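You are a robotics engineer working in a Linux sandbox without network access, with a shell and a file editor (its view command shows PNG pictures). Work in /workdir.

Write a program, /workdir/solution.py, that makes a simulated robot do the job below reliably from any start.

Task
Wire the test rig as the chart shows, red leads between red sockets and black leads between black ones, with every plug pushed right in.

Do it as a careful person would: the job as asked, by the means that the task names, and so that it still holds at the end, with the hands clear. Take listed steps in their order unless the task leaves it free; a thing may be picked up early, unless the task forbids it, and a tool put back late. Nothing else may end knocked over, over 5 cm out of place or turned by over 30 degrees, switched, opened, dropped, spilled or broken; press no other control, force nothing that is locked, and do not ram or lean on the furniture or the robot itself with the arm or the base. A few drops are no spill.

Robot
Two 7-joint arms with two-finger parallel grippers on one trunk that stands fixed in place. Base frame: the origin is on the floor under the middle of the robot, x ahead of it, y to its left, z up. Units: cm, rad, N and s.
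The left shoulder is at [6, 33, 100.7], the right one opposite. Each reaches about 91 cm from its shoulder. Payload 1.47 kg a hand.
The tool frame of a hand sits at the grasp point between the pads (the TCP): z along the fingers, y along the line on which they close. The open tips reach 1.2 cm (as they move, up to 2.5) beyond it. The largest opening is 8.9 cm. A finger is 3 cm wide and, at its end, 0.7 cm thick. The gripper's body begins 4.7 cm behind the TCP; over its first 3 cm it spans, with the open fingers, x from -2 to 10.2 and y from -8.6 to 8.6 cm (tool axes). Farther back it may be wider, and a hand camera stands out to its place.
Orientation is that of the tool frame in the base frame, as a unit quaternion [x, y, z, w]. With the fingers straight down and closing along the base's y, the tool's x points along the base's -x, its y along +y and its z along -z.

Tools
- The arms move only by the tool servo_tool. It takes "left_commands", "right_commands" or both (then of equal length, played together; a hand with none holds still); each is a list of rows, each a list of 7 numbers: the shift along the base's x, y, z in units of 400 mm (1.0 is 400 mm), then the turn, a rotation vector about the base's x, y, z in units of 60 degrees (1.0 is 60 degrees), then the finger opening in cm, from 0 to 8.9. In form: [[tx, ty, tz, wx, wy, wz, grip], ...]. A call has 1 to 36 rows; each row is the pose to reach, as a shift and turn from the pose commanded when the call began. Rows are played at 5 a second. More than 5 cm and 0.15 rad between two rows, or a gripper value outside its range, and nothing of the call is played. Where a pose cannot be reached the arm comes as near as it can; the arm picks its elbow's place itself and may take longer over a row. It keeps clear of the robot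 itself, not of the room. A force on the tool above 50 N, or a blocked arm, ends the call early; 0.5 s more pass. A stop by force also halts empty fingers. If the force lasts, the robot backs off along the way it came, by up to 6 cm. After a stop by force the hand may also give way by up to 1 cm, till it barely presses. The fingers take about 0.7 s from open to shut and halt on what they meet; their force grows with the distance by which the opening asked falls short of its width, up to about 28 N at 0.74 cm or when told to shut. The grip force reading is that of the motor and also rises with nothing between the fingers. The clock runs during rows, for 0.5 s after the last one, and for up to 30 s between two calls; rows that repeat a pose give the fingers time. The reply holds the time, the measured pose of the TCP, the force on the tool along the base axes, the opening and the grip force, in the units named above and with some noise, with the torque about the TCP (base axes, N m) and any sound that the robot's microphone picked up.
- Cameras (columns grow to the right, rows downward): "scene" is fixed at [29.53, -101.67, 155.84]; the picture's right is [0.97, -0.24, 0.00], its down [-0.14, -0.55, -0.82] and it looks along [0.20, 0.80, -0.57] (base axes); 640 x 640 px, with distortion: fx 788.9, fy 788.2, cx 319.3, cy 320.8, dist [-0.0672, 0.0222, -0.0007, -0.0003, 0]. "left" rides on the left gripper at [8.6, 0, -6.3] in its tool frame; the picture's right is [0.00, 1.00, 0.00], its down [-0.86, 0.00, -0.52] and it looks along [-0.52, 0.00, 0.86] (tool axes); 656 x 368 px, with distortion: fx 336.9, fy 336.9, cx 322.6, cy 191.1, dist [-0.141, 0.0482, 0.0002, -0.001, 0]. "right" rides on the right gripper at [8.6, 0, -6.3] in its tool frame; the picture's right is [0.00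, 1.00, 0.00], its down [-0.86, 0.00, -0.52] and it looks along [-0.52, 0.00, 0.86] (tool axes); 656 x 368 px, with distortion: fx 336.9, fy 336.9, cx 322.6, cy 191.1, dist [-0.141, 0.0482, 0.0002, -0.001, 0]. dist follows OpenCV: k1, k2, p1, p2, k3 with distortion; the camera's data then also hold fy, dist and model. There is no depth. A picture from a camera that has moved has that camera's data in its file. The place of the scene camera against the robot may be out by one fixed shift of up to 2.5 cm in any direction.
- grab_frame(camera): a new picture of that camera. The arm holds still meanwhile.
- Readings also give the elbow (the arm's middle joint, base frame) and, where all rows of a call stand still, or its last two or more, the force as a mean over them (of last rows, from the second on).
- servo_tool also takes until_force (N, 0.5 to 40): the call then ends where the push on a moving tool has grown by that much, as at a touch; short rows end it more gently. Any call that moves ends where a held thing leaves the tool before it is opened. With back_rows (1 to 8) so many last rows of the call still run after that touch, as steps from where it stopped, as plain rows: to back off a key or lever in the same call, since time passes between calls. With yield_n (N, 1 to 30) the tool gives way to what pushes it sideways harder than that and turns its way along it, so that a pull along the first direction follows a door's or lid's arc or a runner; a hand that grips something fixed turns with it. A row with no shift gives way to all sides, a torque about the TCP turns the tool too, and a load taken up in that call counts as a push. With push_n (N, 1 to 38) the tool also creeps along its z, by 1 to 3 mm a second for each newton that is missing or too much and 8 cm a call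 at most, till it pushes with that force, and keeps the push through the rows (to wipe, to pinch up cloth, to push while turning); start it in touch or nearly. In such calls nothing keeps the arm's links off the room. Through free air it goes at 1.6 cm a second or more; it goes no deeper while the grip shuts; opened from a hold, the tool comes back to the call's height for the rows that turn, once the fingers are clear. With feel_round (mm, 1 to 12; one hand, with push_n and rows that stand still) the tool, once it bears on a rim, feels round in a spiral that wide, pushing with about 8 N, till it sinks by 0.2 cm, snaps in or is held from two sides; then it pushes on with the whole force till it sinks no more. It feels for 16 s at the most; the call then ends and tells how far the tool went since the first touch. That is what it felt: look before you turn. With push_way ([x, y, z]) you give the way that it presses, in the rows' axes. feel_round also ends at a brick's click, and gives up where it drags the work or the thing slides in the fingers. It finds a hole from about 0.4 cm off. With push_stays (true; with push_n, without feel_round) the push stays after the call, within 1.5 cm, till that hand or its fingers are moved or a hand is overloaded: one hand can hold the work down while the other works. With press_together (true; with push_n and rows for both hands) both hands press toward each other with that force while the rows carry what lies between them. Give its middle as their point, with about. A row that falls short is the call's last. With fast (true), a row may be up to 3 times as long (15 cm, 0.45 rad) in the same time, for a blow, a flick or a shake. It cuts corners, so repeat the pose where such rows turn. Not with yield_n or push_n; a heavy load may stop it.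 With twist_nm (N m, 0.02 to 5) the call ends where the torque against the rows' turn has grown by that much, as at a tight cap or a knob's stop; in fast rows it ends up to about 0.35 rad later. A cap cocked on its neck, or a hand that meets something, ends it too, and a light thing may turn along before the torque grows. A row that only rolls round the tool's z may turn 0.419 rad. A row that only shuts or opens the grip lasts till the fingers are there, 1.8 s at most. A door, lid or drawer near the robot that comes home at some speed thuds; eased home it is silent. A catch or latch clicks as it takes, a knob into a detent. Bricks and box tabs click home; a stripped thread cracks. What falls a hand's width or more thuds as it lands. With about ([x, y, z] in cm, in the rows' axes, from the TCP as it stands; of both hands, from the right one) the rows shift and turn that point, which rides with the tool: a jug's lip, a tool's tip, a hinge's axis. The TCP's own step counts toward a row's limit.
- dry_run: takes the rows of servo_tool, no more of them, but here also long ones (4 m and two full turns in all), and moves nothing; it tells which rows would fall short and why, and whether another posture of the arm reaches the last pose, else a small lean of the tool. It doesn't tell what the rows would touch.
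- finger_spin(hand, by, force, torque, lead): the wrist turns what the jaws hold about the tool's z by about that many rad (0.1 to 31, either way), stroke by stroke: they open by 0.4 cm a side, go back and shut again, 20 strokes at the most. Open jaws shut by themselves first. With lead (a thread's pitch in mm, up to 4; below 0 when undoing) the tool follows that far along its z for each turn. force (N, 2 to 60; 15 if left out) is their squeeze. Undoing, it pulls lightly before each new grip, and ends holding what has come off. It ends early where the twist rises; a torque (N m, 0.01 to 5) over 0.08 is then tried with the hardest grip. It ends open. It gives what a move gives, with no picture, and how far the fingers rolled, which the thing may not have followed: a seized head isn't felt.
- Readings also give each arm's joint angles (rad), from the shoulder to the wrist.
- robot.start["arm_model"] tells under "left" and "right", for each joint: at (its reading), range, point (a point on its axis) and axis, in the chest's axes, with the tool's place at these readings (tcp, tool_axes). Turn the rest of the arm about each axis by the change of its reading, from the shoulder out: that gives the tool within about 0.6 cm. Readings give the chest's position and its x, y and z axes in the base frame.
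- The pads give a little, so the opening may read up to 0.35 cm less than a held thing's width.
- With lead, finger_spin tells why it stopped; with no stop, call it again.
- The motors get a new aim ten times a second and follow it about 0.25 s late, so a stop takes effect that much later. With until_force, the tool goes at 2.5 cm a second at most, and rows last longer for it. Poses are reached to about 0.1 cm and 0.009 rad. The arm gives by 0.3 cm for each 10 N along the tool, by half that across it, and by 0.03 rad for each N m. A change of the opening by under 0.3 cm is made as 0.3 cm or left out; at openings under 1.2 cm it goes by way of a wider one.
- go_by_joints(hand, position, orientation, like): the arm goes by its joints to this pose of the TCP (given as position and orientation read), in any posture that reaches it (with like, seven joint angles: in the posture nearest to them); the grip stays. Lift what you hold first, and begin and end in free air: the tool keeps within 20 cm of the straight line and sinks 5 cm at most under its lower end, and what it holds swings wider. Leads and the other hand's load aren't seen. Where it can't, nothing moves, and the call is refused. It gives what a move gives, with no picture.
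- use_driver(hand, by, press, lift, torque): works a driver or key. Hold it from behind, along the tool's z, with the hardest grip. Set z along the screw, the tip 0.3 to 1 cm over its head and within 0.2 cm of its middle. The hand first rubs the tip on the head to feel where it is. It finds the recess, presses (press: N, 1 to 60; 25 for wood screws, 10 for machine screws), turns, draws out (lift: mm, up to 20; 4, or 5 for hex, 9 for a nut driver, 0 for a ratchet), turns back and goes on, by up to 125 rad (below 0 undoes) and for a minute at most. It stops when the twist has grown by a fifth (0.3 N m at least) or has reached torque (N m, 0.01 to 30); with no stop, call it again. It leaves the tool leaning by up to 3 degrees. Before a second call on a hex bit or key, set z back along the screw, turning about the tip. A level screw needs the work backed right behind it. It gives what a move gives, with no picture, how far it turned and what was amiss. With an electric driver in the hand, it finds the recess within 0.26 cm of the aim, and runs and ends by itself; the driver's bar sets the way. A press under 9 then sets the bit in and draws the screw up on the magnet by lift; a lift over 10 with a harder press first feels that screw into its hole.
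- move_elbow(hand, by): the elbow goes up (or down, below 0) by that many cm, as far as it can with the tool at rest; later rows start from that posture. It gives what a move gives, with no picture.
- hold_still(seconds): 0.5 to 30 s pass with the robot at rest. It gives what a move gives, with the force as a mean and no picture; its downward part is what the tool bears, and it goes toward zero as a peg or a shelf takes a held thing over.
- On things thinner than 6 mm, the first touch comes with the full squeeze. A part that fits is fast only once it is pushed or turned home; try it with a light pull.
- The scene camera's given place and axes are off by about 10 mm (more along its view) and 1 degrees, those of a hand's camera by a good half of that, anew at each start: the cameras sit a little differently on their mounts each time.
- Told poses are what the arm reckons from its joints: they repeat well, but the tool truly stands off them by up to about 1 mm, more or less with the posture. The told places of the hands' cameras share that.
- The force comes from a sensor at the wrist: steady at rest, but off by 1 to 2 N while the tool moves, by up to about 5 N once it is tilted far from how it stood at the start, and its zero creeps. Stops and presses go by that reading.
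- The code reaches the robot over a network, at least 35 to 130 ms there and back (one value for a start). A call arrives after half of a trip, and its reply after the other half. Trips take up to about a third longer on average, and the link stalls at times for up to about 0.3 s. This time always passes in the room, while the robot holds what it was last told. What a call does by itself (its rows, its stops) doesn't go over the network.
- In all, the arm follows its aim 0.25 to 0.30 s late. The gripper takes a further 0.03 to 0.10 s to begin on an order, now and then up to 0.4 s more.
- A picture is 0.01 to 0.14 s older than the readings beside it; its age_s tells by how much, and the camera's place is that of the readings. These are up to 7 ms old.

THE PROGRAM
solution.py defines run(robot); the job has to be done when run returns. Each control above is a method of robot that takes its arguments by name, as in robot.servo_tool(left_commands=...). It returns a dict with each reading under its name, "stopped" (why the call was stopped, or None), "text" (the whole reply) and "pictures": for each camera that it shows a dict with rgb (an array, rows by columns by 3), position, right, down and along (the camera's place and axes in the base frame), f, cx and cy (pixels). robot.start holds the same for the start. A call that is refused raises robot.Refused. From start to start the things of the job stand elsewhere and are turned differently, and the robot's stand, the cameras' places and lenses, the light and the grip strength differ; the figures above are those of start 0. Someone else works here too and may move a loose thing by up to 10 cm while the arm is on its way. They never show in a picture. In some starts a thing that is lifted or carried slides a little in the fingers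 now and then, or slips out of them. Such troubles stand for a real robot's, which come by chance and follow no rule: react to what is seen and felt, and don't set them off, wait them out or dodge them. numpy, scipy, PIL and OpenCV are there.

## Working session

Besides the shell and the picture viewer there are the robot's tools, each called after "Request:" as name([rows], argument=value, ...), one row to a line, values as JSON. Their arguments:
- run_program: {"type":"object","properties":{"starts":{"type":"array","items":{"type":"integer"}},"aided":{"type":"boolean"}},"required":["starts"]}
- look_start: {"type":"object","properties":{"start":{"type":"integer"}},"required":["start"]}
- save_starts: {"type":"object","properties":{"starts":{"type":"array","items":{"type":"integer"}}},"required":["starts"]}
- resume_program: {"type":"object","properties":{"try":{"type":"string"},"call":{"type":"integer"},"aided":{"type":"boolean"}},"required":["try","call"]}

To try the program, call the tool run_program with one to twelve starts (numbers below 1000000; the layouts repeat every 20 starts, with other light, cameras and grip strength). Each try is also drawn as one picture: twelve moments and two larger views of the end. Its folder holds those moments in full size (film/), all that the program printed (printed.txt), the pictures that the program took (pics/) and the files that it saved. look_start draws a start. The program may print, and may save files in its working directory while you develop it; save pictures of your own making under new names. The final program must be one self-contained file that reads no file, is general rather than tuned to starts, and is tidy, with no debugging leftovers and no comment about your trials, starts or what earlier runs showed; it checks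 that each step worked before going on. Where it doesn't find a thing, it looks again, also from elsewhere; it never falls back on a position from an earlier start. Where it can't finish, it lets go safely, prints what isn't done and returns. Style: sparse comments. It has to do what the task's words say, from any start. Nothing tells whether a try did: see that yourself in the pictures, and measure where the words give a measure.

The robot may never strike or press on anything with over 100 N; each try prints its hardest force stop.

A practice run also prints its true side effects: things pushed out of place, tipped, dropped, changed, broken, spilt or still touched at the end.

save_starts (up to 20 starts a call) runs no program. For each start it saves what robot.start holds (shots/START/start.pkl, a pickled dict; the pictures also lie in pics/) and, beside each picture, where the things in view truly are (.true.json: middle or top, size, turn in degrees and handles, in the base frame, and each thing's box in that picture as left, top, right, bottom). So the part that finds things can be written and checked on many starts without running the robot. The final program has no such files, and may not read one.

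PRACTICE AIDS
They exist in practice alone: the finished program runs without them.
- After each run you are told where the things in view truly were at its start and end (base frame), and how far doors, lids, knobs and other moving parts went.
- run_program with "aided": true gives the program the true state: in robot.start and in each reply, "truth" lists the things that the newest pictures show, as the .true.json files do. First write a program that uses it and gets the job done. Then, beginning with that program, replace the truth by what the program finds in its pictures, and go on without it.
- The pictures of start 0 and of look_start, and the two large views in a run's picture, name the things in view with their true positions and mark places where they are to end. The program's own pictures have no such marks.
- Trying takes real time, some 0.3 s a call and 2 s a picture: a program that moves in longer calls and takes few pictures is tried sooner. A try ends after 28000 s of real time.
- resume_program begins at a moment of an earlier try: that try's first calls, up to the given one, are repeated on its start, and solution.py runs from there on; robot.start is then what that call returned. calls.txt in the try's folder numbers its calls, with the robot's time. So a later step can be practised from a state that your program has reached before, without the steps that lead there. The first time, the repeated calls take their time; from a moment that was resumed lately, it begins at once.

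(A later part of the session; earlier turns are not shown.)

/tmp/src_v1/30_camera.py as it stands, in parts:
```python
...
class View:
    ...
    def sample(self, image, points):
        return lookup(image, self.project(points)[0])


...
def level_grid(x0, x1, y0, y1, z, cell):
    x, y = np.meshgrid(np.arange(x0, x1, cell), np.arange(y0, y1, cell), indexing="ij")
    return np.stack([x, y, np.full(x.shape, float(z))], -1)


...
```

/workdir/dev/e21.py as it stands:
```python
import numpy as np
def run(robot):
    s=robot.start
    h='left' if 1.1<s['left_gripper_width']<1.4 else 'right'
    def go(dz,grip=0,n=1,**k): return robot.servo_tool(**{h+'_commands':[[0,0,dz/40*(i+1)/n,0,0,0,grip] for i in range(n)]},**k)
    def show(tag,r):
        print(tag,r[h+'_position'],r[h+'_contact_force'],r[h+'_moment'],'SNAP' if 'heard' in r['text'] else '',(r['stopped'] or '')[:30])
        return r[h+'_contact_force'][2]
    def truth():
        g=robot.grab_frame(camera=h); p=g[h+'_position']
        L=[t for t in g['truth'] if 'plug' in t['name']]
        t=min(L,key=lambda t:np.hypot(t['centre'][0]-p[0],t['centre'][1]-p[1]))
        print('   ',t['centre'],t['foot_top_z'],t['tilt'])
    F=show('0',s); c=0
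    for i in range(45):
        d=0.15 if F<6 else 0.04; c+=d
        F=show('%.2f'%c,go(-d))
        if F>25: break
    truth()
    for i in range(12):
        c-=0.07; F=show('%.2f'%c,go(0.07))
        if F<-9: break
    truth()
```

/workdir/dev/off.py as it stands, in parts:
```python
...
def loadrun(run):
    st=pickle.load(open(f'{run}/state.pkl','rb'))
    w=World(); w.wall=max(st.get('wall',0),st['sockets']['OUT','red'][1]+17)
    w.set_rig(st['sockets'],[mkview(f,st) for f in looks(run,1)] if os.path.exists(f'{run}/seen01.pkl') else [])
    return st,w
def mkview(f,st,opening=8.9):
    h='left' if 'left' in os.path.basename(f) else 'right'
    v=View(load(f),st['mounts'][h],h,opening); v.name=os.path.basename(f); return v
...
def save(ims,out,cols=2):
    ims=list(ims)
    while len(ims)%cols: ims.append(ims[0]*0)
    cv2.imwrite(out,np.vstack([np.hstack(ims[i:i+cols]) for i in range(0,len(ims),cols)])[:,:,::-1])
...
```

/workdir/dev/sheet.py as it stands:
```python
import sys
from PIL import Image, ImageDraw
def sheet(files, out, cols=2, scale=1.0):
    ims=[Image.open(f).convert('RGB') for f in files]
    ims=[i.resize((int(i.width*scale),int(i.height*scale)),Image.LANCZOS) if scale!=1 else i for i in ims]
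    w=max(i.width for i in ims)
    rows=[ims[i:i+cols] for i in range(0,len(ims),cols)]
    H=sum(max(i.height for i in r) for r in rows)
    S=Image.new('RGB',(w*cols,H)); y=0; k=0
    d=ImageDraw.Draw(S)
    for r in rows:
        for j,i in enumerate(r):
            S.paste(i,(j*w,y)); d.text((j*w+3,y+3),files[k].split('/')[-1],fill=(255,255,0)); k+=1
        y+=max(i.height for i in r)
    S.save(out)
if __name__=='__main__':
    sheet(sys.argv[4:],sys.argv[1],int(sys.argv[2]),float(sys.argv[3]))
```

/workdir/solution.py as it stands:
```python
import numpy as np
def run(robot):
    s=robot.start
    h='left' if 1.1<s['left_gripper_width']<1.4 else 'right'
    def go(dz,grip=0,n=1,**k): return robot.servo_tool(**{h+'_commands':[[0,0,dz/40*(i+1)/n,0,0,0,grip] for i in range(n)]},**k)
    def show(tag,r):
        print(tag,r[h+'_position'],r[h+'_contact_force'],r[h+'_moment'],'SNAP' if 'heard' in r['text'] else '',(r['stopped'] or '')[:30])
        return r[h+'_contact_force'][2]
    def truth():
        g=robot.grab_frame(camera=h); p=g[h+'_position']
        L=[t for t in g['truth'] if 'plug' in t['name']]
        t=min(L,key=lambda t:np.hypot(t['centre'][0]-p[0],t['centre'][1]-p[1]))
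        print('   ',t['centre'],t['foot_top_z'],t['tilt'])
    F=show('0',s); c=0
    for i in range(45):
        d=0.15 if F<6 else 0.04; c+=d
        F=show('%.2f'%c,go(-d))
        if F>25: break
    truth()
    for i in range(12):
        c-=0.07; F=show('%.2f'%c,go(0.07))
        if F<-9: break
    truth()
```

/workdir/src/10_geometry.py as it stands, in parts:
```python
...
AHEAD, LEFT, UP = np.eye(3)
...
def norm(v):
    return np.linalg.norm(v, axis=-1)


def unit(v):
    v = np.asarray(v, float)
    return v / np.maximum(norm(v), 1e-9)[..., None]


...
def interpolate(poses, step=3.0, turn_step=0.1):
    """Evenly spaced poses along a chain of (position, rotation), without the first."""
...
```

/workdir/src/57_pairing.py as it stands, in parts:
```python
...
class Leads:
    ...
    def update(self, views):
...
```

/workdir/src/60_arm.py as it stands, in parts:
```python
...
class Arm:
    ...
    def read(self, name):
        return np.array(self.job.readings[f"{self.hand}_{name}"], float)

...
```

Request:
resume_program(try="016_start103", call=648, aided=true)

```text
start 103: the program crashed; ended at 1539 s after 44 calls; force stops 0; side effects: rig black lead1 b is still touched; picture: runs/019_start103/film.png
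truly, at the start (base frame, cm): red test lead middle [45.4, 32.0, 74.4]; red banana plug middle [40.1, 43.7, 74.6], turned 16.0 degrees; red banana plug middle [44.6, 44.4, 74.7], turned -1.0 degrees; black test lead middle [48.0, 36.1, 74.3]; black banana plug middle [49.0, 48.7, 74.6], turned 166.0 degrees; black banana plug middle [53.0, 47.6, 74.6], turned 167.0 degrees; red test lead middle [48.2, 5.8, 74.3]; red banana plug middle [48.1, 18.4, 74.6], turned 130.0 degrees; red banana plug middle [52.2, 17.8, 74.6], turned 169.0 degrees; black test lead middle [36.5, 1.5, 74.1]; black banana plug middle [41.6, 13.1, 74.6], turned -34.0 degrees; black banana plug middle [45.1, 10.8, 74.6], turned -34.0 degrees; red test lead middle [42.6, -32.0, 74.3]; red banana plug middle [39.6, -19.8, 74.6], turned 133.0 degrees; red banana plug middle [43.7, -19.5, 74.6], turned -177.0 degrees; black test lead middle [47.5, -22.7, 74.3]
truly, at the end (base frame, cm): red test lead middle [60.9, 26.3, 82.4]; red banana plug middle [63.4, 36.0, 81.3], turned 111.0 degrees; red banana plug middle [59.4, 22.9, 80.8], turned 55.0 degrees; black test lead middle [56.0, 17.6, 78.2]; black banana plug middle [51.3, 33.4, 74.7], turned 14.0 degrees; black banana plug middle [59.8, 19.6, 81.0], turned 13.0 degrees; red test lead middle [59.4, 1.0, 82.5]; red banana plug middle [61.4, -9.1, 82.8], turned 28.0 degrees; red banana plug middle [60.4, 14.0, 80.8], turned -25.0 degrees; black test lead middle [59.3, -3.6, 84.1]; black banana plug middle [60.8, 10.6, 80.8], turned 86.0 degrees; black banana plug middle [61.0, -12.4, 82.8], turned 24.0 degrees; red test lead middle [58.9, -10.6, 83.2]; red banana plug middle [60.1, -22.5, 82.8], turned -59.0 degrees; red banana plug middle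 [61.4, 5.0, 80.8], turned -90.0 degrees; black test lead middle [59.1, -13.0, 85.3]
7] [-1.2, -0.2, 11.9] [0.03, -0.17, -0.04]  
1.26 [57.74, 18.18, 82.67] [-1.3, -0.2, 11.9] [0.03, -0.17, -0.06]  
1.30 [57.74, 18.19, 82.63] [-1.7, -0.1, 12.8] [0.03, -0.18, -0.07]  
1.34 [57.74, 18.19, 82.63] [-1.7, -0.1, 12.7] [0.03, -0.19, -0.08]  
1.38 [57.71, 18.23, 82.61] [-2.0, -0.2, 13.2] [0.05, -0.2, -0.07]  
1.42 [57.73, 18.21, 82.56] [-2.5, -0.2, 14.7] [0.07, -0.22, -0.06]  
1.46 [57.74, 18.21, 82.56] [-2.3, -0.2, 14.6] [0.07, -0.22, -0.08]  
1.50 [57.74, 18.21, 82.56] [-2.4, -0.3, 14.7] [0.06, -0.21, -0.07]  
1.54 [57.75, 18.21, 82.54] [-2.7, -0.4, 15.4] [0.09, -0.22, -0.07]  
1.58 [57.75, 18.21, 82.54] [-2.8, -0.5, 15.2] [0.1, -0.25, -0.06]  
1.62 [57.75, 18.24, 82.4] [-2.5, -0.4, 15.3] [0.1, -0.24, -0.07]  
1.66 [57.75, 18.24, 82.4] [-2.6, -0.7, 15.1] [0.12, -0.26, -0.03]  
1.70 [57.75, 18.24, 82.4] [-2.5, -0.4, 15.3] [0.09, -0.23, -0.06]  
1.74 [57.74, 18.23, 82.39] [-3.1, 0.1, 17.4] [0.15, -0.28, -0.03]  
1.78 [57.74, 18.24, 82.38] [-3.0, 0.4, 17.5] [0.13, -0.25, -0.07]  
1.82 [57.74, 18.24, 82.38] [-3.0, 0.0, 17.2] [0.16, -0.3, -0.02]  
1.86 [57.76, 18.24, 82.35] [-4.3, -0.4, 19.5] [0.15, -0.28, -0.08]  
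1.90 [57.76, 18.24, 82.35] [-4.1, -0.6, 18.9] [0.2, -0.33, -0.05]  
1.94 [57.78, 18.24, 82.34] [-4.0, 0.1, 19.7] [0.19, -0.3, -0.02]  
1.98 [57.78, 18.24, 82.34] [-4.0, 0.0, 19.6] [0.2, -0.3, -0.03]  
2.02 [57.79, 18.24, 82.32] [-4.7, 0.0, 21.3] [0.23, -0.34, -0.02]  
2.06 [57.79, 18.24, 82.32] [-4.6, 0.1, 21.3] [0.23, -0.33, -0.04]  
2.10 [57.79, 18.24, 82.32] [-4.9, 0.5, 22.5] [0.25, -0.38, -0.03]  
2.14 [57.79, 18.25, 82.32] [-5.0, 0.1, 21.6] [0.25, -0.37, -0.02]  
2.18 [57.79, 18.27, 82.3] [-5.7, 0.3, 23.1] [0.26, -0.41, -0.02]  
2.22 [57.79, 18.27, 82.3] [-5.6, 0.3, 23.3] [0.26, -0.41, -0.02]  
2.26 [57.81, 18.29, 82.22] [-6.2, 0.3, 24.7] [0.29, -0.45, -0.02]  
2.30 [57.81, 18.29, 82.22] [-6.1, 0.1, 24.8] [0.3, -0.44, 0.0]  
2.34 [57.81, 18.29, 82.22] [-6.1, 0.1, 24.5] [0.31, -0.47, 0.01]  
2.38 [57.82, 18.29, 82.21] [-6.5, -0.3, 25.2] [0.31, -0.46, 0.03]  
Traceback (most recent call last):
  File "solution.py", line 19, in run
    truth()
    ~~~~~^^
  File "solution.py", line 10, in truth
    g=robot.grab_frame(camera=h); p=g[h+'_position']
                                    ~^^^^^^^^^^^^^^^
KeyError: 'left_position'
```

```bash
cd /workdir && sed -i "s/g=robot.grab_frame(camera=h); p=g\[h+'_position'\]/g=robot.grab_frame(camera=h); p=s[h+'_position']/; s/d=0.15 if F<6 else 0.04/d=0.2 if F<6 else 0.1/; s/c-=0.07; F=show('%.2f'%c,go(0.07))/c-=0.12; F=show('%.2f'%c,go(0.12))/; s/,r\[h+'_moment'\]//; s/range(12)/range(16)/" dev/e21.py; cp dev/e21.py solution.py; head -22 runs/019_start103/printed.txt | cut -c1-60
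```

```text
0 [57.72, 18.18, 83.41] [0.1, 0.4, 1.2] [-0.05, -0.04, -0.09
0.15 [57.7, 18.18, 83.4] [1.9, 0.2, 2.4] [-0.04, -0.12, -0.1
0.30 [57.72, 18.18, 83.27] [-0.4, 0.3, 5.2] [0.03, -0.09, -0
0.45 [57.7, 18.16, 83.13] [0.4, 0.1, 3.0] [-0.04, -0.09, -0.
0.60 [57.7, 18.19, 82.89] [0.2, 0.1, 3.0] [-0.01, -0.07, -0.
0.75 [57.71, 18.19, 82.86] [-0.6, 0.2, 5.5] [-0.03, -0.05, -
0.90 [57.73, 18.19, 82.82] [-2.0, 0.2, 9.3] [0.03, -0.13, -0
0.94 [57.73, 18.19, 82.82] [-2.1, 0.3, 9.5] [0.01, -0.11, -0
0.98 [57.72, 18.2, 82.81] [-0.5, -0.3, 9.0] [0.03, -0.18, -0
1.02 [57.72, 18.2, 82.81] [-0.7, 0.0, 9.1] [0.02, -0.18, -0.
1.06 [57.72, 18.2, 82.77] [-1.0, -0.2, 10.8] [0.01, -0.16, -
1.10 [57.72, 18.2, 82.77] [-1.0, -0.4, 10.5] [0.04, -0.18, -
1.14 [57.71, 18.21, 82.74] [-1.2, -0.1, 11.0] [0.02, -0.19, 
1.18 [57.74, 18.18, 82.67] [-1.3, 0.0, 12.0] [0.01, -0.17, -
1.22 [57.74, 18.18, 82.67] [-1.2, -0.2, 11.9] [0.03, -0.17, 
1.26 [57.74, 18.18, 82.67] [-1.3, -0.2, 11.9] [0.03, -0.17, 
1.30 [57.74, 18.19, 82.63] [-1.7, -0.1, 12.8] [0.03, -0.18, 
1.34 [57.74, 18.19, 82.63] [-1.7, -0.1, 12.7] [0.03, -0.19, 
1.38 [57.71, 18.23, 82.61] [-2.0, -0.2, 13.2] [0.05, -0.2, -
1.42 [57.73, 18.21, 82.56] [-2.5, -0.2, 14.7] [0.07, -0.22, 
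1.46 [57.74, 18.21, 82.56] [-2.3, -0.2, 14.6] [0.07, -0.22, 
1.50 [57.74, 18.21, 82.56] [-2.4, -0.3, 14.7] [0.06, -0.21, 
```

Request:
resume_program(try="016_start103", call=39, aided=true)

```text
start 103: the program ran to its end; ended at 131 s after 39 calls; force stops 0; side effects: rig red lead3 a is still touched; picture: runs/020_start103/film.png
truly, at the start (base frame, cm): red test lead middle [45.4, 32.0, 74.4]; red banana plug middle [40.1, 43.7, 74.6], turned 16.0 degrees; red banana plug middle [44.6, 44.4, 74.7], turned -1.0 degrees; black test lead middle [48.0, 36.1, 74.3]; black banana plug middle [49.0, 48.7, 74.6], turned 166.0 degrees; black banana plug middle [53.0, 47.6, 74.6], turned 167.0 degrees; red test lead middle [48.2, 5.8, 74.3]; red banana plug middle [48.1, 18.4, 74.6], turned 130.0 degrees; red banana plug middle [52.2, 17.8, 74.6], turned 169.0 degrees; black test lead middle [36.5, 1.5, 74.1]; black banana plug middle [41.6, 13.1, 74.6], turned -34.0 degrees; black banana plug middle [45.1, 10.8, 74.6], turned -34.0 degrees; red test lead middle [42.6, -32.0, 74.3]; red banana plug middle [39.6, -19.8, 74.6], turned 133.0 degrees; red banana plug middle [43.7, -19.5, 74.6], turned -177.0 degrees; black test lead middle [47.5, -22.7, 74.3]
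truly, at the end (base frame, cm): red test lead middle [45.4, 32.0, 74.4]; red banana plug middle [40.1, 43.7, 74.6], turned 16.0 degrees; red banana plug middle [44.6, 44.4, 74.7], turned -1.0 degrees; black test lead middle [48.0, 36.1, 74.3]; black banana plug middle [49.0, 48.7, 74.6], turned 166.0 degrees; black banana plug middle [53.0, 47.6, 74.6], turned 167.0 degrees; red test lead middle [48.2, 5.8, 74.3]; red banana plug middle [48.1, 18.4, 74.6], turned 130.0 degrees; red banana plug middle [52.2, 17.8, 74.6], turned 169.0 degrees; black test lead middle [36.5, 1.5, 74.1]; black banana plug middle [41.6, 13.1, 74.6], turned -34.0 degrees; black banana plug middle [45.1, 10.8, 74.6], turned -34.0 degrees; red test lead middle [55.1, -28.8, 79.4]; red banana plug middle [60.1, -22.5, 82.8], turned -57.0 degrees; red banana plug middle [44.0, -18.7, 74.7], turned -157.0 degrees; black test lead middle [47.5, -22.7, 74.3]
0 [58.48, -21.22, 85.42] [2.7, -0.8, -0.6]  stopped in row 13 (right hand)
0.20 [58.47, -21.2, 85.32] [1.4, -2.1, 1.9]  
0.40 [58.49, -21.2, 85.21] [0.7, -2.5, 3.5]  
0.60 [58.49, -21.2, 84.85] [1.9, -2.7, 1.3]  
0.80 [58.48, -21.2, 84.77] [0.9, -2.8, 3.0]  
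1.00 [58.46, -21.2, 84.67] [-0.4, -2.8, 5.5]  
1.20 [58.46, -21.17, 84.58] [-1.5, -3.3, 8.4]  
1.30 [58.46, -21.17, 84.56] [-1.7, -3.3, 9.3]  
1.40 [58.47, -21.17, 84.52] [-2.5, -3.4, 10.7]  
1.50 [58.46, -21.17, 84.51] [-2.7, -3.4, 11.3]  
1.60 [58.46, -21.17, 84.48] [-2.8, -2.7, 12.6]  
1.70 [58.46, -21.16, 84.07] [-1.1, -3.1, 7.4] SNAP 
1.80 [58.45, -21.16, 84.07] [-1.6, -2.6, 9.5]  
1.90 [58.45, -21.15, 84.07] [-3.4, -3.5, 11.5]  
2.00 [58.45, -21.15, 84.06] [-3.3, -2.8, 13.2]  
2.10 [58.44, -21.15, 84.06] [-4.1, -3.0, 15.1]  
2.20 [58.44, -21.15, 84.06] [-4.9, -3.3, 17.1]  
2.30 [58.44, -21.14, 84.05] [-5.6, -3.3, 18.8]  
2.40 [58.44, -21.14, 84.05] [-6.6, -3.4, 20.6]  
2.50 [58.44, -21.14, 84.04] [-7.4, -3.4, 22.4]  
2.60 [58.44, -21.13, 84.03] [-8.1, -3.7, 24.0]  
2.70 [58.45, -21.13, 84.02] [-8.8, -3.6, 25.7]  
    [60.1, -22.5, 82.8] [80.0, 85.5] 0
2.58 [58.48, -21.12, 83.98] [-8.1, -3.7, 24.3]  
2.46 [58.49, -21.13, 83.99] [-6.5, -3.2, 20.5]  
2.34 [58.49, -21.13, 83.99] [-5.7, -3.2, 18.5]  
2.22 [58.49, -21.14, 83.99] [-4.9, -2.9, 16.7]  
2.10 [58.49, -21.14, 84.0] [-4.1, -3.0, 14.9]  
1.98 [58.5, -21.15, 84.0] [-3.2, -2.9, 13.0]  
1.86 [58.5, -21.15, 84.01] [-1.7, -2.6, 9.3]  
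1.74 [58.5, -21.16, 84.01] [-0.6, -2.3, 7.1]  
1.62 [58.5, -21.16, 84.01] [0.5, -2.1, 5.2]  
1.50 [58.5, -21.17, 84.02] [1.2, -1.9, 3.2]  
1.38 [58.5, -21.16, 84.02] [1.1, -2.8, 1.9]  
1.26 [58.5, -21.17, 84.03] [3.1, -2.2, -2.1]  
1.14 [58.48, -21.19, 84.06] [3.6, -2.1, -3.9]  
1.02 [58.48, -21.2, 84.06] [4.4, -1.9, -5.7]  
0.90 [58.48, -21.2, 84.07] [5.2, -2.0, -7.7]  
0.78 [58.47, -21.21, 84.09] [5.9, -1.9, -9.6]  
    [60.1, -22.5, 82.8] [80.1, 85.6] 1
```

```bash
cd /workdir && cat runs/020_start103/printed.txt | cut -c1-70
```

```text
0 [58.48, -21.22, 85.42] [2.7, -0.8, -0.6]  stopped in row 13 (right h
0.20 [58.47, -21.2, 85.32] [1.4, -2.1, 1.9]  
0.40 [58.49, -21.2, 85.21] [0.7, -2.5, 3.5]  
0.60 [58.49, -21.2, 84.85] [1.9, -2.7, 1.3]  
0.80 [58.48, -21.2, 84.77] [0.9, -2.8, 3.0]  
1.00 [58.46, -21.2, 84.67] [-0.4, -2.8, 5.5]  
1.20 [58.46, -21.17, 84.58] [-1.5, -3.3, 8.4]  
1.30 [58.46, -21.17, 84.56] [-1.7, -3.3, 9.3]  
1.40 [58.47, -21.17, 84.52] [-2.5, -3.4, 10.7]  
1.50 [58.46, -21.17, 84.51] [-2.7, -3.4, 11.3]  
1.60 [58.46, -21.17, 84.48] [-2.8, -2.7, 12.6]  
1.70 [58.46, -21.16, 84.07] [-1.1, -3.1, 7.4] SNAP 
1.80 [58.45, -21.16, 84.07] [-1.6, -2.6, 9.5]  
1.90 [58.45, -21.15, 84.07] [-3.4, -3.5, 11.5]  
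2.00 [58.45, -21.15, 84.06] [-3.3, -2.8, 13.2]  
2.10 [58.44, -21.15, 84.06] [-4.1, -3.0, 15.1]  
2.20 [58.44, -21.15, 84.06] [-4.9, -3.3, 17.1]  
2.30 [58.44, -21.14, 84.05] [-5.6, -3.3, 18.8]  
2.40 [58.44, -21.14, 84.05] [-6.6, -3.4, 20.6]  
2.50 [58.44, -21.14, 84.04] [-7.4, -3.4, 22.4]  
2.60 [58.44, -21.13, 84.03] [-8.1, -3.7, 24.0]  
2.70 [58.45, -21.13, 84.02] [-8.8, -3.6, 25.7]  
    [60.1, -22.5, 82.8] [80.0, 85.5] 0
2.58 [58.48, -21.12, 83.98] [-8.1, -3.7, 24.3]  
2.46 [58.49, -21.13, 83.99] [-6.5, -3.2, 20.5]  
2.34 [58.49, -21.13, 83.99] [-5.7, -3.2, 18.5]  
2.22 [58.49, -21.14, 83.99] [-4.9, -2.9, 16.7]  
2.10 [58.49, -21.14, 84.0] [-4.1, -3.0, 14.9]  
1.98 [58.5, -21.15, 84.0] [-3.2, -2.9, 13.0]  
1.86 [58.5, -21.15, 84.01] [-1.7, -2.6, 9.3]  
1.74 [58.5, -21.16, 84.01] [-0.6, -2.3, 7.1]  
1.62 [58.5, -21.16, 84.01] [0.5, -2.1, 5.2]  
1.50 [58.5, -21.17, 84.02] [1.2, -1.9, 3.2]  
1.38 [58.5, -21.16, 84.02] [1.1, -2.8, 1.9]  
1.26 [58.5, -21.17, 84.03] [3.1, -2.2, -2.1]  
1.14 [58.48, -21.19, 84.06] [3.6, -2.1, -3.9]  
1.02 [58.48, -21.2, 84.06] [4.4, -1.9, -5.7]  
0.90 [58.48, -21.2, 84.07] [5.2, -2.0, -7.7]  
0.78 [58.47, -21.21, 84.09] [5.9, -1.9, -9.6]  
    [60.1, -22.5, 82.8] [80.1, 85.6] 1
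```

```bash
cd /workdir && cat > dev/e22.py <<'E'

def dev(*a): pass
def run(robot):
    s=dict(robot.start)
    h='left' if 1.1<s['left_gripper_width']<1.4 else 'right'
    P=lambda:np.array(s[h+'_position'])
    R=Rotation.from_quat(s[h+'_orientation']).as_matrix()
    fw=unit(R[:,2]*[1,1,0]); lf=np.cross(UP,fw)
    def path(pts,step=1.0,grip=0,**k):
        p0=P(); ps=[p for p,_ in interpolate([(p0,R)]+[(p,R) for p in pts],step)]
        for i in range(0,len(ps),36):
            p0=P(); r=robot.servo_tool(**{h+'_commands':[[*((p-p0)/40),0,0,0,grip] for p in ps[i:i+36]]},**k); s.update(r)
            print(P(),r[h+'_contact_force'],'SNAP' if 'heard' in r['text'] else '',(r['stopped'] or '')[:60])
            if r['stopped']: break
    def truth():
        g=robot.grab_frame(camera=h); p=P()
        L=[t for t in g['truth'] if 'plug' in t['name']]
        t=min(L,key=lambda t:np.hypot(t['centre'][0]-p[0],t['centre'][1]-p[1]))
        print('   ',t['centre'],t['foot_top_z'],t['tilt'])
    c=P()+0.47*UP
    path([c+0.4*UP]); truth()
    zs=[]
    for d in (0.55,-0.55):
        path([np.r_[P()[:2],c[2]+0.7],c+0.7*UP+d*fw]); path([c-0.6*UP+d*fw],0.12,until_force=2.5); zs.append(P()[2])
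    c[2]=min(zs)+0.12
    path([np.r_[P()[:2],c[2]+0.7],c+0.7*UP,c]); truth()
    def peek():
        path([c+2*UP,c+3*UP-4*fw]); truth(); path([c+2*UP,c])
    peek()
    for r in (2,3.5):
        pts=[]
        for a in (0,-0.8,-1.57,-2.3,3.14,2.4):
            pts+=[c+r*(np.cos(a)*fw+np.sin(a)*lf),c]
        path(pts,0.6,until_force=4); truth(); peek()
    path([c-0.5*UP],0.2,until_force=4)
    path([P()]*8,push_n=22,push_way=[0,0,-1],feel_round=4); truth()
    for i in range(5):
        r=robot.servo_tool(**{h+'_commands':[[0,0,0.12/40,0,0,0,0]]}); s.update(r); print(P(),r[h+'_contact_force'])
        if r[h+'_contact_force'][2]<-5: break
    truth()
E
cat src/10_geometry.py dev/e22.py > solution.py
```

```text
(no output)
```

Request:
resume_program(try="016_start103", call=648, aided=true)

```text
start 103: the program ran to its end; ended at 1549 s after 28 calls; force stops 0; side effects: rig black lead1 b is still touched; rig red lead1 is still touched; picture: runs/021_start103/film.png
truly, at the start (base frame, cm): red test lead middle [45.4, 32.0, 74.4]; red banana plug middle [40.1, 43.7, 74.6], turned 16.0 degrees; red banana plug middle [44.6, 44.4, 74.7], turned -1.0 degrees; black test lead middle [48.0, 36.1, 74.3]; black banana plug middle [49.0, 48.7, 74.6], turned 166.0 degrees; black banana plug middle [53.0, 47.6, 74.6], turned 167.0 degrees; red test lead middle [48.2, 5.8, 74.3]; red banana plug middle [48.1, 18.4, 74.6], turned 130.0 degrees; red banana plug middle [52.2, 17.8, 74.6], turned 169.0 degrees; black test lead middle [36.5, 1.5, 74.1]; black banana plug middle [41.6, 13.1, 74.6], turned -34.0 degrees; black banana plug middle [45.1, 10.8, 74.6], turned -34.0 degrees; red test lead middle [42.6, -32.0, 74.3]; red banana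 plug middle [39.6, -19.8, 74.6], turned 133.0 degrees; red banana plug middle [43.7, -19.5, 74.6], turned -177.0 degrees; black test lead middle [47.5, -22.7, 74.3]
truly, at the end (base frame, cm): red test lead middle [60.3, 25.7, 82.1]; red banana plug middle [63.4, 36.0, 81.3], turned 111.0 degrees; red banana plug middle [59.4, 22.9, 80.8], turned 55.0 degrees; black test lead middle [56.4, 17.2, 78.4]; black banana plug middle [51.3, 32.8, 74.7], turned 15.0 degrees; black banana plug middle [59.7, 19.5, 80.9], turned 14.0 degrees; red test lead middle [59.5, 1.0, 82.5]; red banana plug middle [61.4, -9.1, 82.8], turned 28.0 degrees; red banana plug middle [60.4, 14.0, 80.8], turned -25.0 degrees; black test lead middle [59.3, -3.7, 84.1]; black banana plug middle [60.8, 10.6, 80.8], turned 86.0 degrees; black banana plug middle [61.0, -12.4, 82.8], turned 24.0 degrees; red test lead middle [58.9, -10.6, 83.2]; red banana plug middle [60.1, -22.5, 82.8], turned -59.0 degrees; red banana plug middle [61.4, 5.0, 80.8], turned -90.0 degrees; black test lead middle [59.1, -13.0, 85.3]
[57.6  18.25 84.18] [0.4, 0.4, -0.2]  
    [59.7, 19.5, 82.8] [80.0, 85.6] 2
[58.33 18.45 84.63] [0.2, 0.3, -0.3]  
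[58.18 18.47 83.88] [0.3, 0.6, 0.1]  stopped in row 9 (left hand): the force on the tool changed 
[57.26 17.88 84.57] [0.0, 0.6, -0.4]  
[57.25 17.89 83.87] [0.4, 0.5, 0.3]  stopped in row 9 (left hand): the force on the tool changed 
[57.7  18.11 84.02] [0.2, 0.2, -0.4]  
    [59.8, 19.4, 82.6] [79.9, 85.4] 2
[54.34 16.25 86.91] [0.2, 0.6, -0.4]  
    [56.4, 17.5, 85.5] [82.8, 88.3] 2
[57.67 18.11 84.04] [0.2, 0.0, -0.1]  
[56.02 17.2  83.99] [0.4, 0.6, -0.2]  
[57.69 18.13 84.01] [0.0, 0.5, -0.4]  
    [59.8, 19.4, 82.6] [79.9, 85.4] 2
[54.24 16.18 86.98] [0.2, 0.6, -0.5]  
    [56.3, 17.5, 85.6] [82.8, 88.4] 2
[57.75 18.19 83.91] [0.3, 0.3, -0.1]  
[60.78 17.37 84.01] [-2.8, 1.9, 0.6]  stopped in row 19 (left hand): the force on the tool changed
    [62.8, 18.7, 82.6] [79.8, 85.4] 2
[54.32 16.17 87.05] [0.2, 0.5, -0.6]  
    [56.4, 17.5, 85.7] [82.9, 88.4] 2
[57.76 18.12 83.99] [0.0, 0.5, -0.2]  
[57.69 18.18 83.51] [0.4, 0.1, 0.8]  
[57.66 18.18 82.1 ] [0.7, 0.2, 1.1] SNAP stopped in row 8 (left hand): it sank and bears again, or is
    [59.7, 19.5, 80.9] [78.1, 83.6] 2
[57.66 18.18 82.11] [1.2, 0.6, -1.9]
[57.67 18.18 82.15] [1.1, 0.5, -5.5]
    [59.7, 19.5, 80.9] [78.1, 83.7] 2
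```

```bash
cd /workdir && cat runs/021_start103/printed.txt | cut -c1-100 | head -12; python3 dev/sheet.py v/z.png 2 1 $(ls runs/021_start103/pics/*left.png | sed -n '2,7p')
```

```text
[57.6  18.25 84.18] [0.4, 0.4, -0.2]  
    [59.7, 19.5, 82.8] [80.0, 85.6] 2
[58.33 18.45 84.63] [0.2, 0.3, -0.3]  
[58.18 18.47 83.88] [0.3, 0.6, 0.1]  stopped in row 9 (left hand): the force on the tool changed 
[57.26 17.88 84.57] [0.0, 0.6, -0.4]  
[57.25 17.89 83.87] [0.4, 0.5, 0.3]  stopped in row 9 (left hand): the force on the tool changed 
[57.7  18.11 84.02] [0.2, 0.2, -0.4]  
    [59.8, 19.4, 82.6] [79.9, 85.4] 2
[54.34 16.25 86.91] [0.2, 0.6, -0.4]  
    [56.4, 17.5, 85.5] [82.8, 88.3] 2
[57.67 18.11 84.04] [0.2, 0.0, -0.1]  
[56.02 17.2  83.99] [0.4, 0.6, -0.2]  
```

View /workdir/v/z.png

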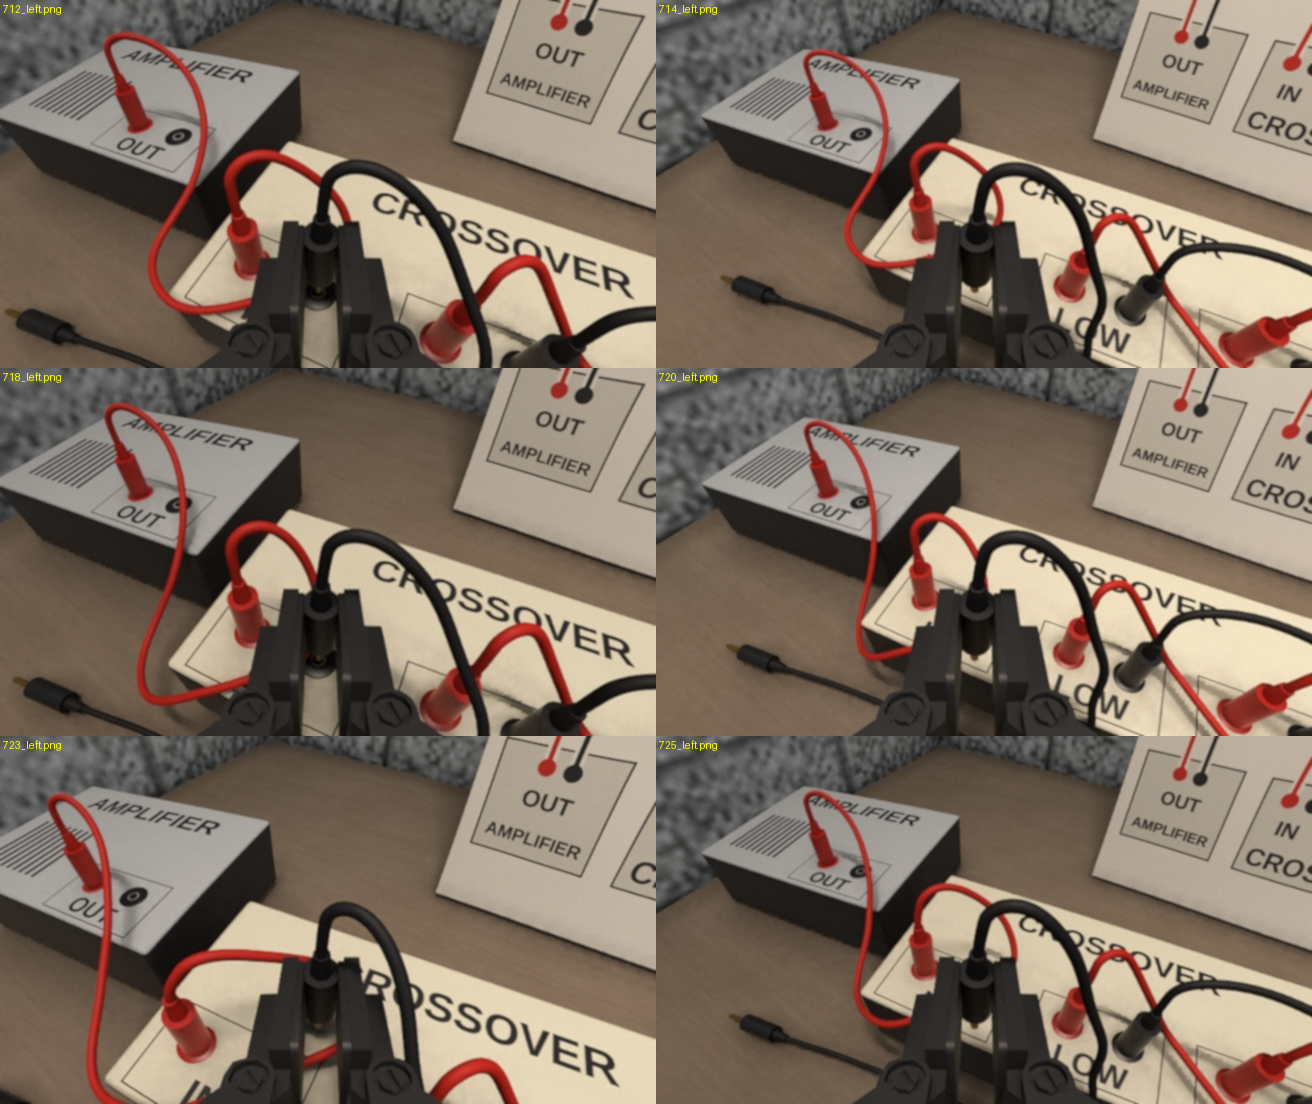

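```bash
cd /workdir && cat > /tmp/z3.py <<'E'
exec(open('dev/off.py').read())
ims=[]
for s in (103,101):
    run=f'runs/016_start{s}'; st,w=loadrun(run)
    vs=[mkview(f'{run}/pics/'+l.split()[-1],st) for l in open(f'{run}/log.txt').read().split('SURVEY')[0].splitlines() if ' look ' in l]
    b=w.units[2]
    g=level_grid(-6,16,-17,17,0,0.06)[::-1,::-1]; P=b.middle+g@b.axes.T
    for v in sorted(vs,key=lambda v:norm(v.p-b.middle-5*AHEAD))[:2]:
        im=v.sample(v.rgb,P).copy()
        for x in range(-4,16,2): im[int((16-x)/0.06)-1,::6]=(0,0,255)
        ims.append(im); print(v.p-b.middle)
save(ims,'v/z.png',2)
E
python3 /tmp/z3.py
cat > dev/e23.py <<'E'

def run(robot):
    s=dict(robot.start)
    h='left' if 1.1<s['left_gripper_width']<1.4 else 'right'
    P=lambda:np.array(s[h+'_position'])
    R=Rotation.from_quat(s[h+'_orientation']).as_matrix()
    fw=unit(R[:,2]*[1,1,0]); lf=np.cross(UP,fw)
    def path(pts,step=1.0,grip=0,**k):
        p0=P(); ps=[p for p,_ in interpolate([(p0,R)]+[(p,R) for p in pts],step)]
        r=robot.servo_tool(**{h+'_commands':[[*((p-p0)/40),0,0,0,grip] for p in ps]},**k); s.update(r)
        return r
    c=P()+0.4*UP
    for d in (0.55,-0.55,-1.3,-2,1.3,2,3,4,5):
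        path([np.r_[P()[:2],c[2]+2],c+2*UP+d*fw]); r=path([c-0.8*UP+d*fw],0.12,until_force=2.5); print(d,P(),r[h+'_contact_force'],bool(r['stopped']))
    path([P()+2*UP])
E
cat src/10_geometry.py dev/e23.py > solution.py
```

```text
[-2.97 -8.33 28.75]
[-2.81 10.08 28.78]
[-4.65  6.46 28.25]
[ -4.79 -11.2   28.25]
```

Request:
resume_program(try="016_start103", call=39)

```text
start 103: the program ran to its end; ended at 158 s after 19 calls; force stops 0; side effects: rig red lead3 a is still touched; picture: runs/022_start103/film.png
truly, at the start (base frame, cm): red test lead middle [45.4, 32.0, 74.4]; red banana plug middle [40.1, 43.7, 74.6], turned 16.0 degrees; red banana plug middle [44.6, 44.4, 74.7], turned -1.0 degrees; black test lead middle [48.0, 36.1, 74.3]; black banana plug middle [49.0, 48.7, 74.6], turned 166.0 degrees; black banana plug middle [53.0, 47.6, 74.6], turned 167.0 degrees; red test lead middle [48.2, 5.8, 74.3]; red banana plug middle [48.1, 18.4, 74.6], turned 130.0 degrees; red banana plug middle [52.2, 17.8, 74.6], turned 169.0 degrees; black test lead middle [36.5, 1.5, 74.1]; black banana plug middle [41.6, 13.1, 74.6], turned -34.0 degrees; black banana plug middle [45.1, 10.8, 74.6], turned -34.0 degrees; red test lead middle [42.6, -32.0, 74.3]; red banana plug middle [39.6, -19.8, 74.6], turned 133.0 degrees; red banana plug middle [43.7, -19.5, 74.6], turned -177.0 degrees; black test lead middle [47.5, -22.7, 74.3]
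truly, at the end (base frame, cm): red test lead middle [45.4, 32.0, 74.4]; red banana plug middle [40.1, 43.7, 74.6], turned 16.0 degrees; red banana plug middle [44.6, 44.4, 74.7], turned -1.0 degrees; black test lead middle [48.0, 36.1, 74.3]; black banana plug middle [49.0, 48.7, 74.6], turned 166.0 degrees; black banana plug middle [53.0, 47.6, 74.6], turned 167.0 degrees; red test lead middle [48.2, 5.8, 74.3]; red banana plug middle [48.1, 18.4, 74.6], turned 130.0 degrees; red banana plug middle [52.2, 17.8, 74.6], turned 169.0 degrees; black test lead middle [36.5, 1.5, 74.1]; black banana plug middle [41.6, 13.1, 74.6], turned -34.0 degrees; black banana plug middle [45.1, 10.8, 74.6], turned -34.0 degrees; red test lead middle [56.4, -29.5, 80.9]; red banana plug middle [63.9, -25.7, 86.5], turned -60.0 degrees; red banana plug middle [44.0, -18.7, 74.7], turned -157.0 degrees; black test lead middle [47.5, -22.7, 74.3]
0.55 [ 58.88 -21.53  85.79] [0.4, 0.0, -1.1] True
-0.55 [ 58.1  -20.87  85.8 ] [0.3, -0.5, -0.7] True
-1.3 [ 57.47 -20.36  85.78] [-0.1, -0.6, -1.1] True
-2 [ 56.97 -19.91  85.81] [0.3, -0.1, -0.8] True
1.3 [ 59.47 -22.06  85.81] [0.0, -0.3, -1.1] True
2 [ 60.03 -22.44  85.79] [0.2, -0.6, -1.4] True
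3 [ 60.84 -23.19  85.79] [0.1, -0.6, -1.1] True
4 [ 61.6  -23.79  85.79] [0.6, 0.0, -1.2] True
5 [ 62.34 -24.34  85.8 ] [0.6, -0.4, -1.1] True
```

View /workdir/v/z.png

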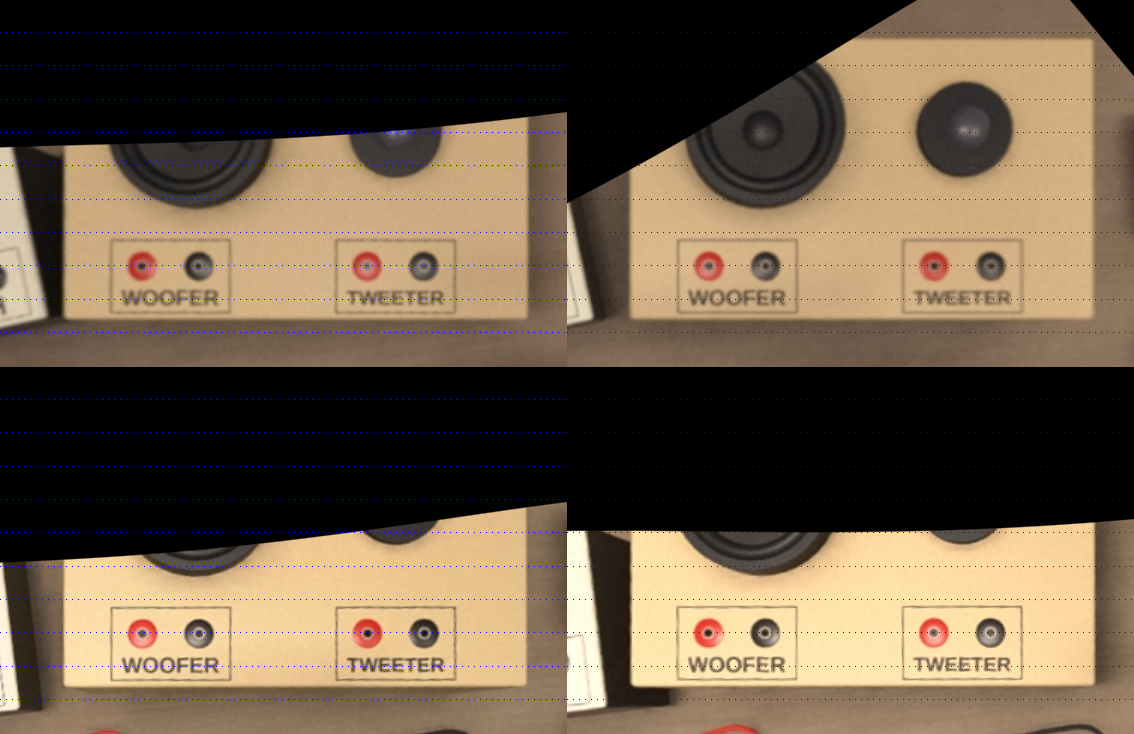

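```bash
cd /workdir && cat > dev/e24.py <<'E'
import numpy as np
def run(robot):
    s=dict(robot.start)
    h='left' if 1.1<s['left_gripper_width']<1.4 else 'right'
    def go(n,**k):
        r=robot.servo_tool(**{h+'_commands':[[0,0,0,0,0,0,0]]*n},**k); print(k,r[h+'_position'],r[h+'_contact_force'],r['time'],'SNAP' if 'heard' in r['text'] else '',(r['stopped'] or '')[:50])
    print(s[h+'_position'],s[h+'_contact_force'])
    for f in (4,5,6,7): go(6,push_n=f,push_way=[0,0,1])
    go(2)
    go(6,push_n=20,push_way=[0,0,-1])
    go(2)
    go(6,push_n=5,push_way=[0,0,1])
E
cp dev/e24.py solution.py
```

```text
(no output)
```

Request:
resume_program(try="016_start103", call=40)

```text
start 103: the program ran to its end; ended at 118 s after 8 calls; force stops 0; side effects: rig red lead3 a is still touched; picture: runs/023_start103/film.png
truly, at the start (base frame, cm): red test lead middle [45.4, 32.0, 74.4]; red banana plug middle [40.1, 43.7, 74.6], turned 16.0 degrees; red banana plug middle [44.6, 44.4, 74.7], turned -1.0 degrees; black test lead middle [48.0, 36.1, 74.3]; black banana plug middle [49.0, 48.7, 74.6], turned 166.0 degrees; black banana plug middle [53.0, 47.6, 74.6], turned 167.0 degrees; red test lead middle [48.2, 5.8, 74.3]; red banana plug middle [48.1, 18.4, 74.6], turned 130.0 degrees; red banana plug middle [52.2, 17.8, 74.6], turned 169.0 degrees; black test lead middle [36.5, 1.5, 74.1]; black banana plug middle [41.6, 13.1, 74.6], turned -34.0 degrees; black banana plug middle [45.1, 10.8, 74.6], turned -34.0 degrees; red test lead middle [42.6, -32.0, 74.3]; red banana plug middle [39.6, -19.8, 74.6], turned 133.0 degrees; red banana plug middle [43.7, -19.5, 74.6], turned -177.0 degrees; black test lead middle [47.5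, -22.7, 74.3]
truly, at the end (base frame, cm): red test lead middle [45.4, 32.0, 74.4]; red banana plug middle [40.1, 43.7, 74.6], turned 16.0 degrees; red banana plug middle [44.6, 44.4, 74.7], turned -1.0 degrees; black test lead middle [48.0, 36.1, 74.3]; black banana plug middle [49.0, 48.7, 74.6], turned 166.0 degrees; black banana plug middle [53.0, 47.6, 74.6], turned 167.0 degrees; red test lead middle [48.2, 5.8, 74.3]; red banana plug middle [48.1, 18.4, 74.6], turned 130.0 degrees; red banana plug middle [52.2, 17.8, 74.6], turned 169.0 degrees; black test lead middle [36.5, 1.5, 74.1]; black banana plug middle [41.6, 13.1, 74.6], turned -34.0 degrees; black banana plug middle [45.1, 10.8, 74.6], turned -34.0 degrees; red test lead middle [55.1, -28.8, 79.4]; red banana plug middle [60.1, -22.5, 82.9], turned -58.0 degrees; red banana plug middle [44.0, -18.7, 74.7], turned -157.0 degrees; black test lead middle [47.5, -22.7, 74.3]
[58.49, -21.15, 84.06] [0.2, -1.0, 0.1]
{'push_n': 4, 'push_way': [0, 0, 1]} [58.49, -21.16, 84.08] [-1.1, 0.0, -3.6] 107.3  
{'push_n': 5, 'push_way': [0, 0, 1]} [58.5, -21.17, 84.09] [-0.1, 0.2, -6.4] 109.0  
{'push_n': 6, 'push_way': [0, 0, 1]} [58.5, -21.17, 84.09] [-0.2, 0.1, -6.3] 110.8  
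{'push_n': 7, 'push_way': [0, 0, 1]} [58.5, -21.17, 84.09] [-0.4, 0.3, -6.9] 112.6  
{} [58.5, -21.17, 84.09] [-0.3, 0.2, -6.4] 113.6  
{'push_n': 20, 'push_way': [0, 0, -1]} [58.51, -21.12, 84.01] [-12.8, -1.6, 19.6] 115.4  
{} [58.52, -21.12, 84.01] [-12.7, -1.7, 19.4] 116.4  
{'push_n': 5, 'push_way': [0, 0, 1]} [58.54, -21.19, 84.15] [-1.3, -0.3, -3.6] 118.2
```

Request:
resume_program(try="016_start103", call=649)

```text
start 103: the program ran to its end; ended at 1522 s after 8 calls; force stops 0; side effects: rig black lead1 b is still touched; picture: runs/024_start103/film.png
truly, at the start (base frame, cm): red test lead middle [45.4, 32.0, 74.4]; red banana plug middle [40.1, 43.7, 74.6], turned 16.0 degrees; red banana plug middle [44.6, 44.4, 74.7], turned -1.0 degrees; black test lead middle [48.0, 36.1, 74.3]; black banana plug middle [49.0, 48.7, 74.6], turned 166.0 degrees; black banana plug middle [53.0, 47.6, 74.6], turned 167.0 degrees; red test lead middle [48.2, 5.8, 74.3]; red banana plug middle [48.1, 18.4, 74.6], turned 130.0 degrees; red banana plug middle [52.2, 17.8, 74.6], turned 169.0 degrees; black test lead middle [36.5, 1.5, 74.1]; black banana plug middle [41.6, 13.1, 74.6], turned -34.0 degrees; black banana plug middle [45.1, 10.8, 74.6], turned -34.0 degrees; red test lead middle [42.6, -32.0, 74.3]; red banana plug middle [39.6, -19.8, 74.6], turned 133.0 degrees; red banana plug middle [43.7, -19.5, 74.6], turned -177.0 degrees; black test lead middle [47.5, -22.7, 74.3]
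truly, at the end (base frame, cm): red test lead middle [60.9, 26.4, 82.5]; red banana plug middle [63.4, 36.0, 81.3], turned 111.0 degrees; red banana plug middle [59.4, 22.9, 80.8], turned 55.0 degrees; black test lead middle [56.3, 17.7, 78.7]; black banana plug middle [51.2, 33.2, 74.7], turned 15.0 degrees; black banana plug middle [59.8, 19.6, 82.6], turned 12.0 degrees; red test lead middle [59.4, 1.0, 82.5]; red banana plug middle [61.4, -9.1, 82.8], turned 28.0 degrees; red banana plug middle [60.4, 14.0, 80.8], turned -25.0 degrees; black test lead middle [59.3, -3.6, 84.1]; black banana plug middle [60.8, 10.6, 80.8], turned 86.0 degrees; black banana plug middle [61.0, -12.4, 82.8], turned 24.0 degrees; red test lead middle [58.9, -10.6, 83.2]; red banana plug middle [60.1, -22.5, 82.8], turned -59.0 degrees; red banana plug middle [61.4, 5.0, 80.8], turned -89.0 degrees; black test lead middle [59.1, -13.0, 85.3]
[57.7, 18.24, 82.15] [0.6, -0.3, 2.8]
{'push_n': 4, 'push_way': [0, 0, 1]} [57.71, 18.26, 82.71] [-2.2, 0.9, -2.5] 1510.7  
{'push_n': 5, 'push_way': [0, 0, 1]} [57.72, 18.27, 83.01] [-0.2, 0.5, -3.4] 1512.5  
{'push_n': 6, 'push_way': [0, 0, 1]} [57.73, 18.26, 84.18] [0.2, 0.5, -0.5] 1514.3 SNAP 
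{'push_n': 7, 'push_way': [0, 0, 1]} [57.71, 18.27, 85.79] [0.2, 0.4, -0.4] 1516.1  
{} [57.72, 18.28, 85.77] [0.2, 0.6, -0.9] 1517.1  
{'push_n': 20, 'push_way': [0, 0, -1]} [57.76, 18.3, 82.64] [-2.5, 0.8, 6.1] 1518.9  
{} [57.76, 18.3, 82.64] [-2.1, 0.4, 6.1] 1519.8  
{'push_n': 5, 'push_way': [0, 0, 1]} [57.76, 18.29, 83.8] [-0.1, 0.3, -0.7] 1521.6
```

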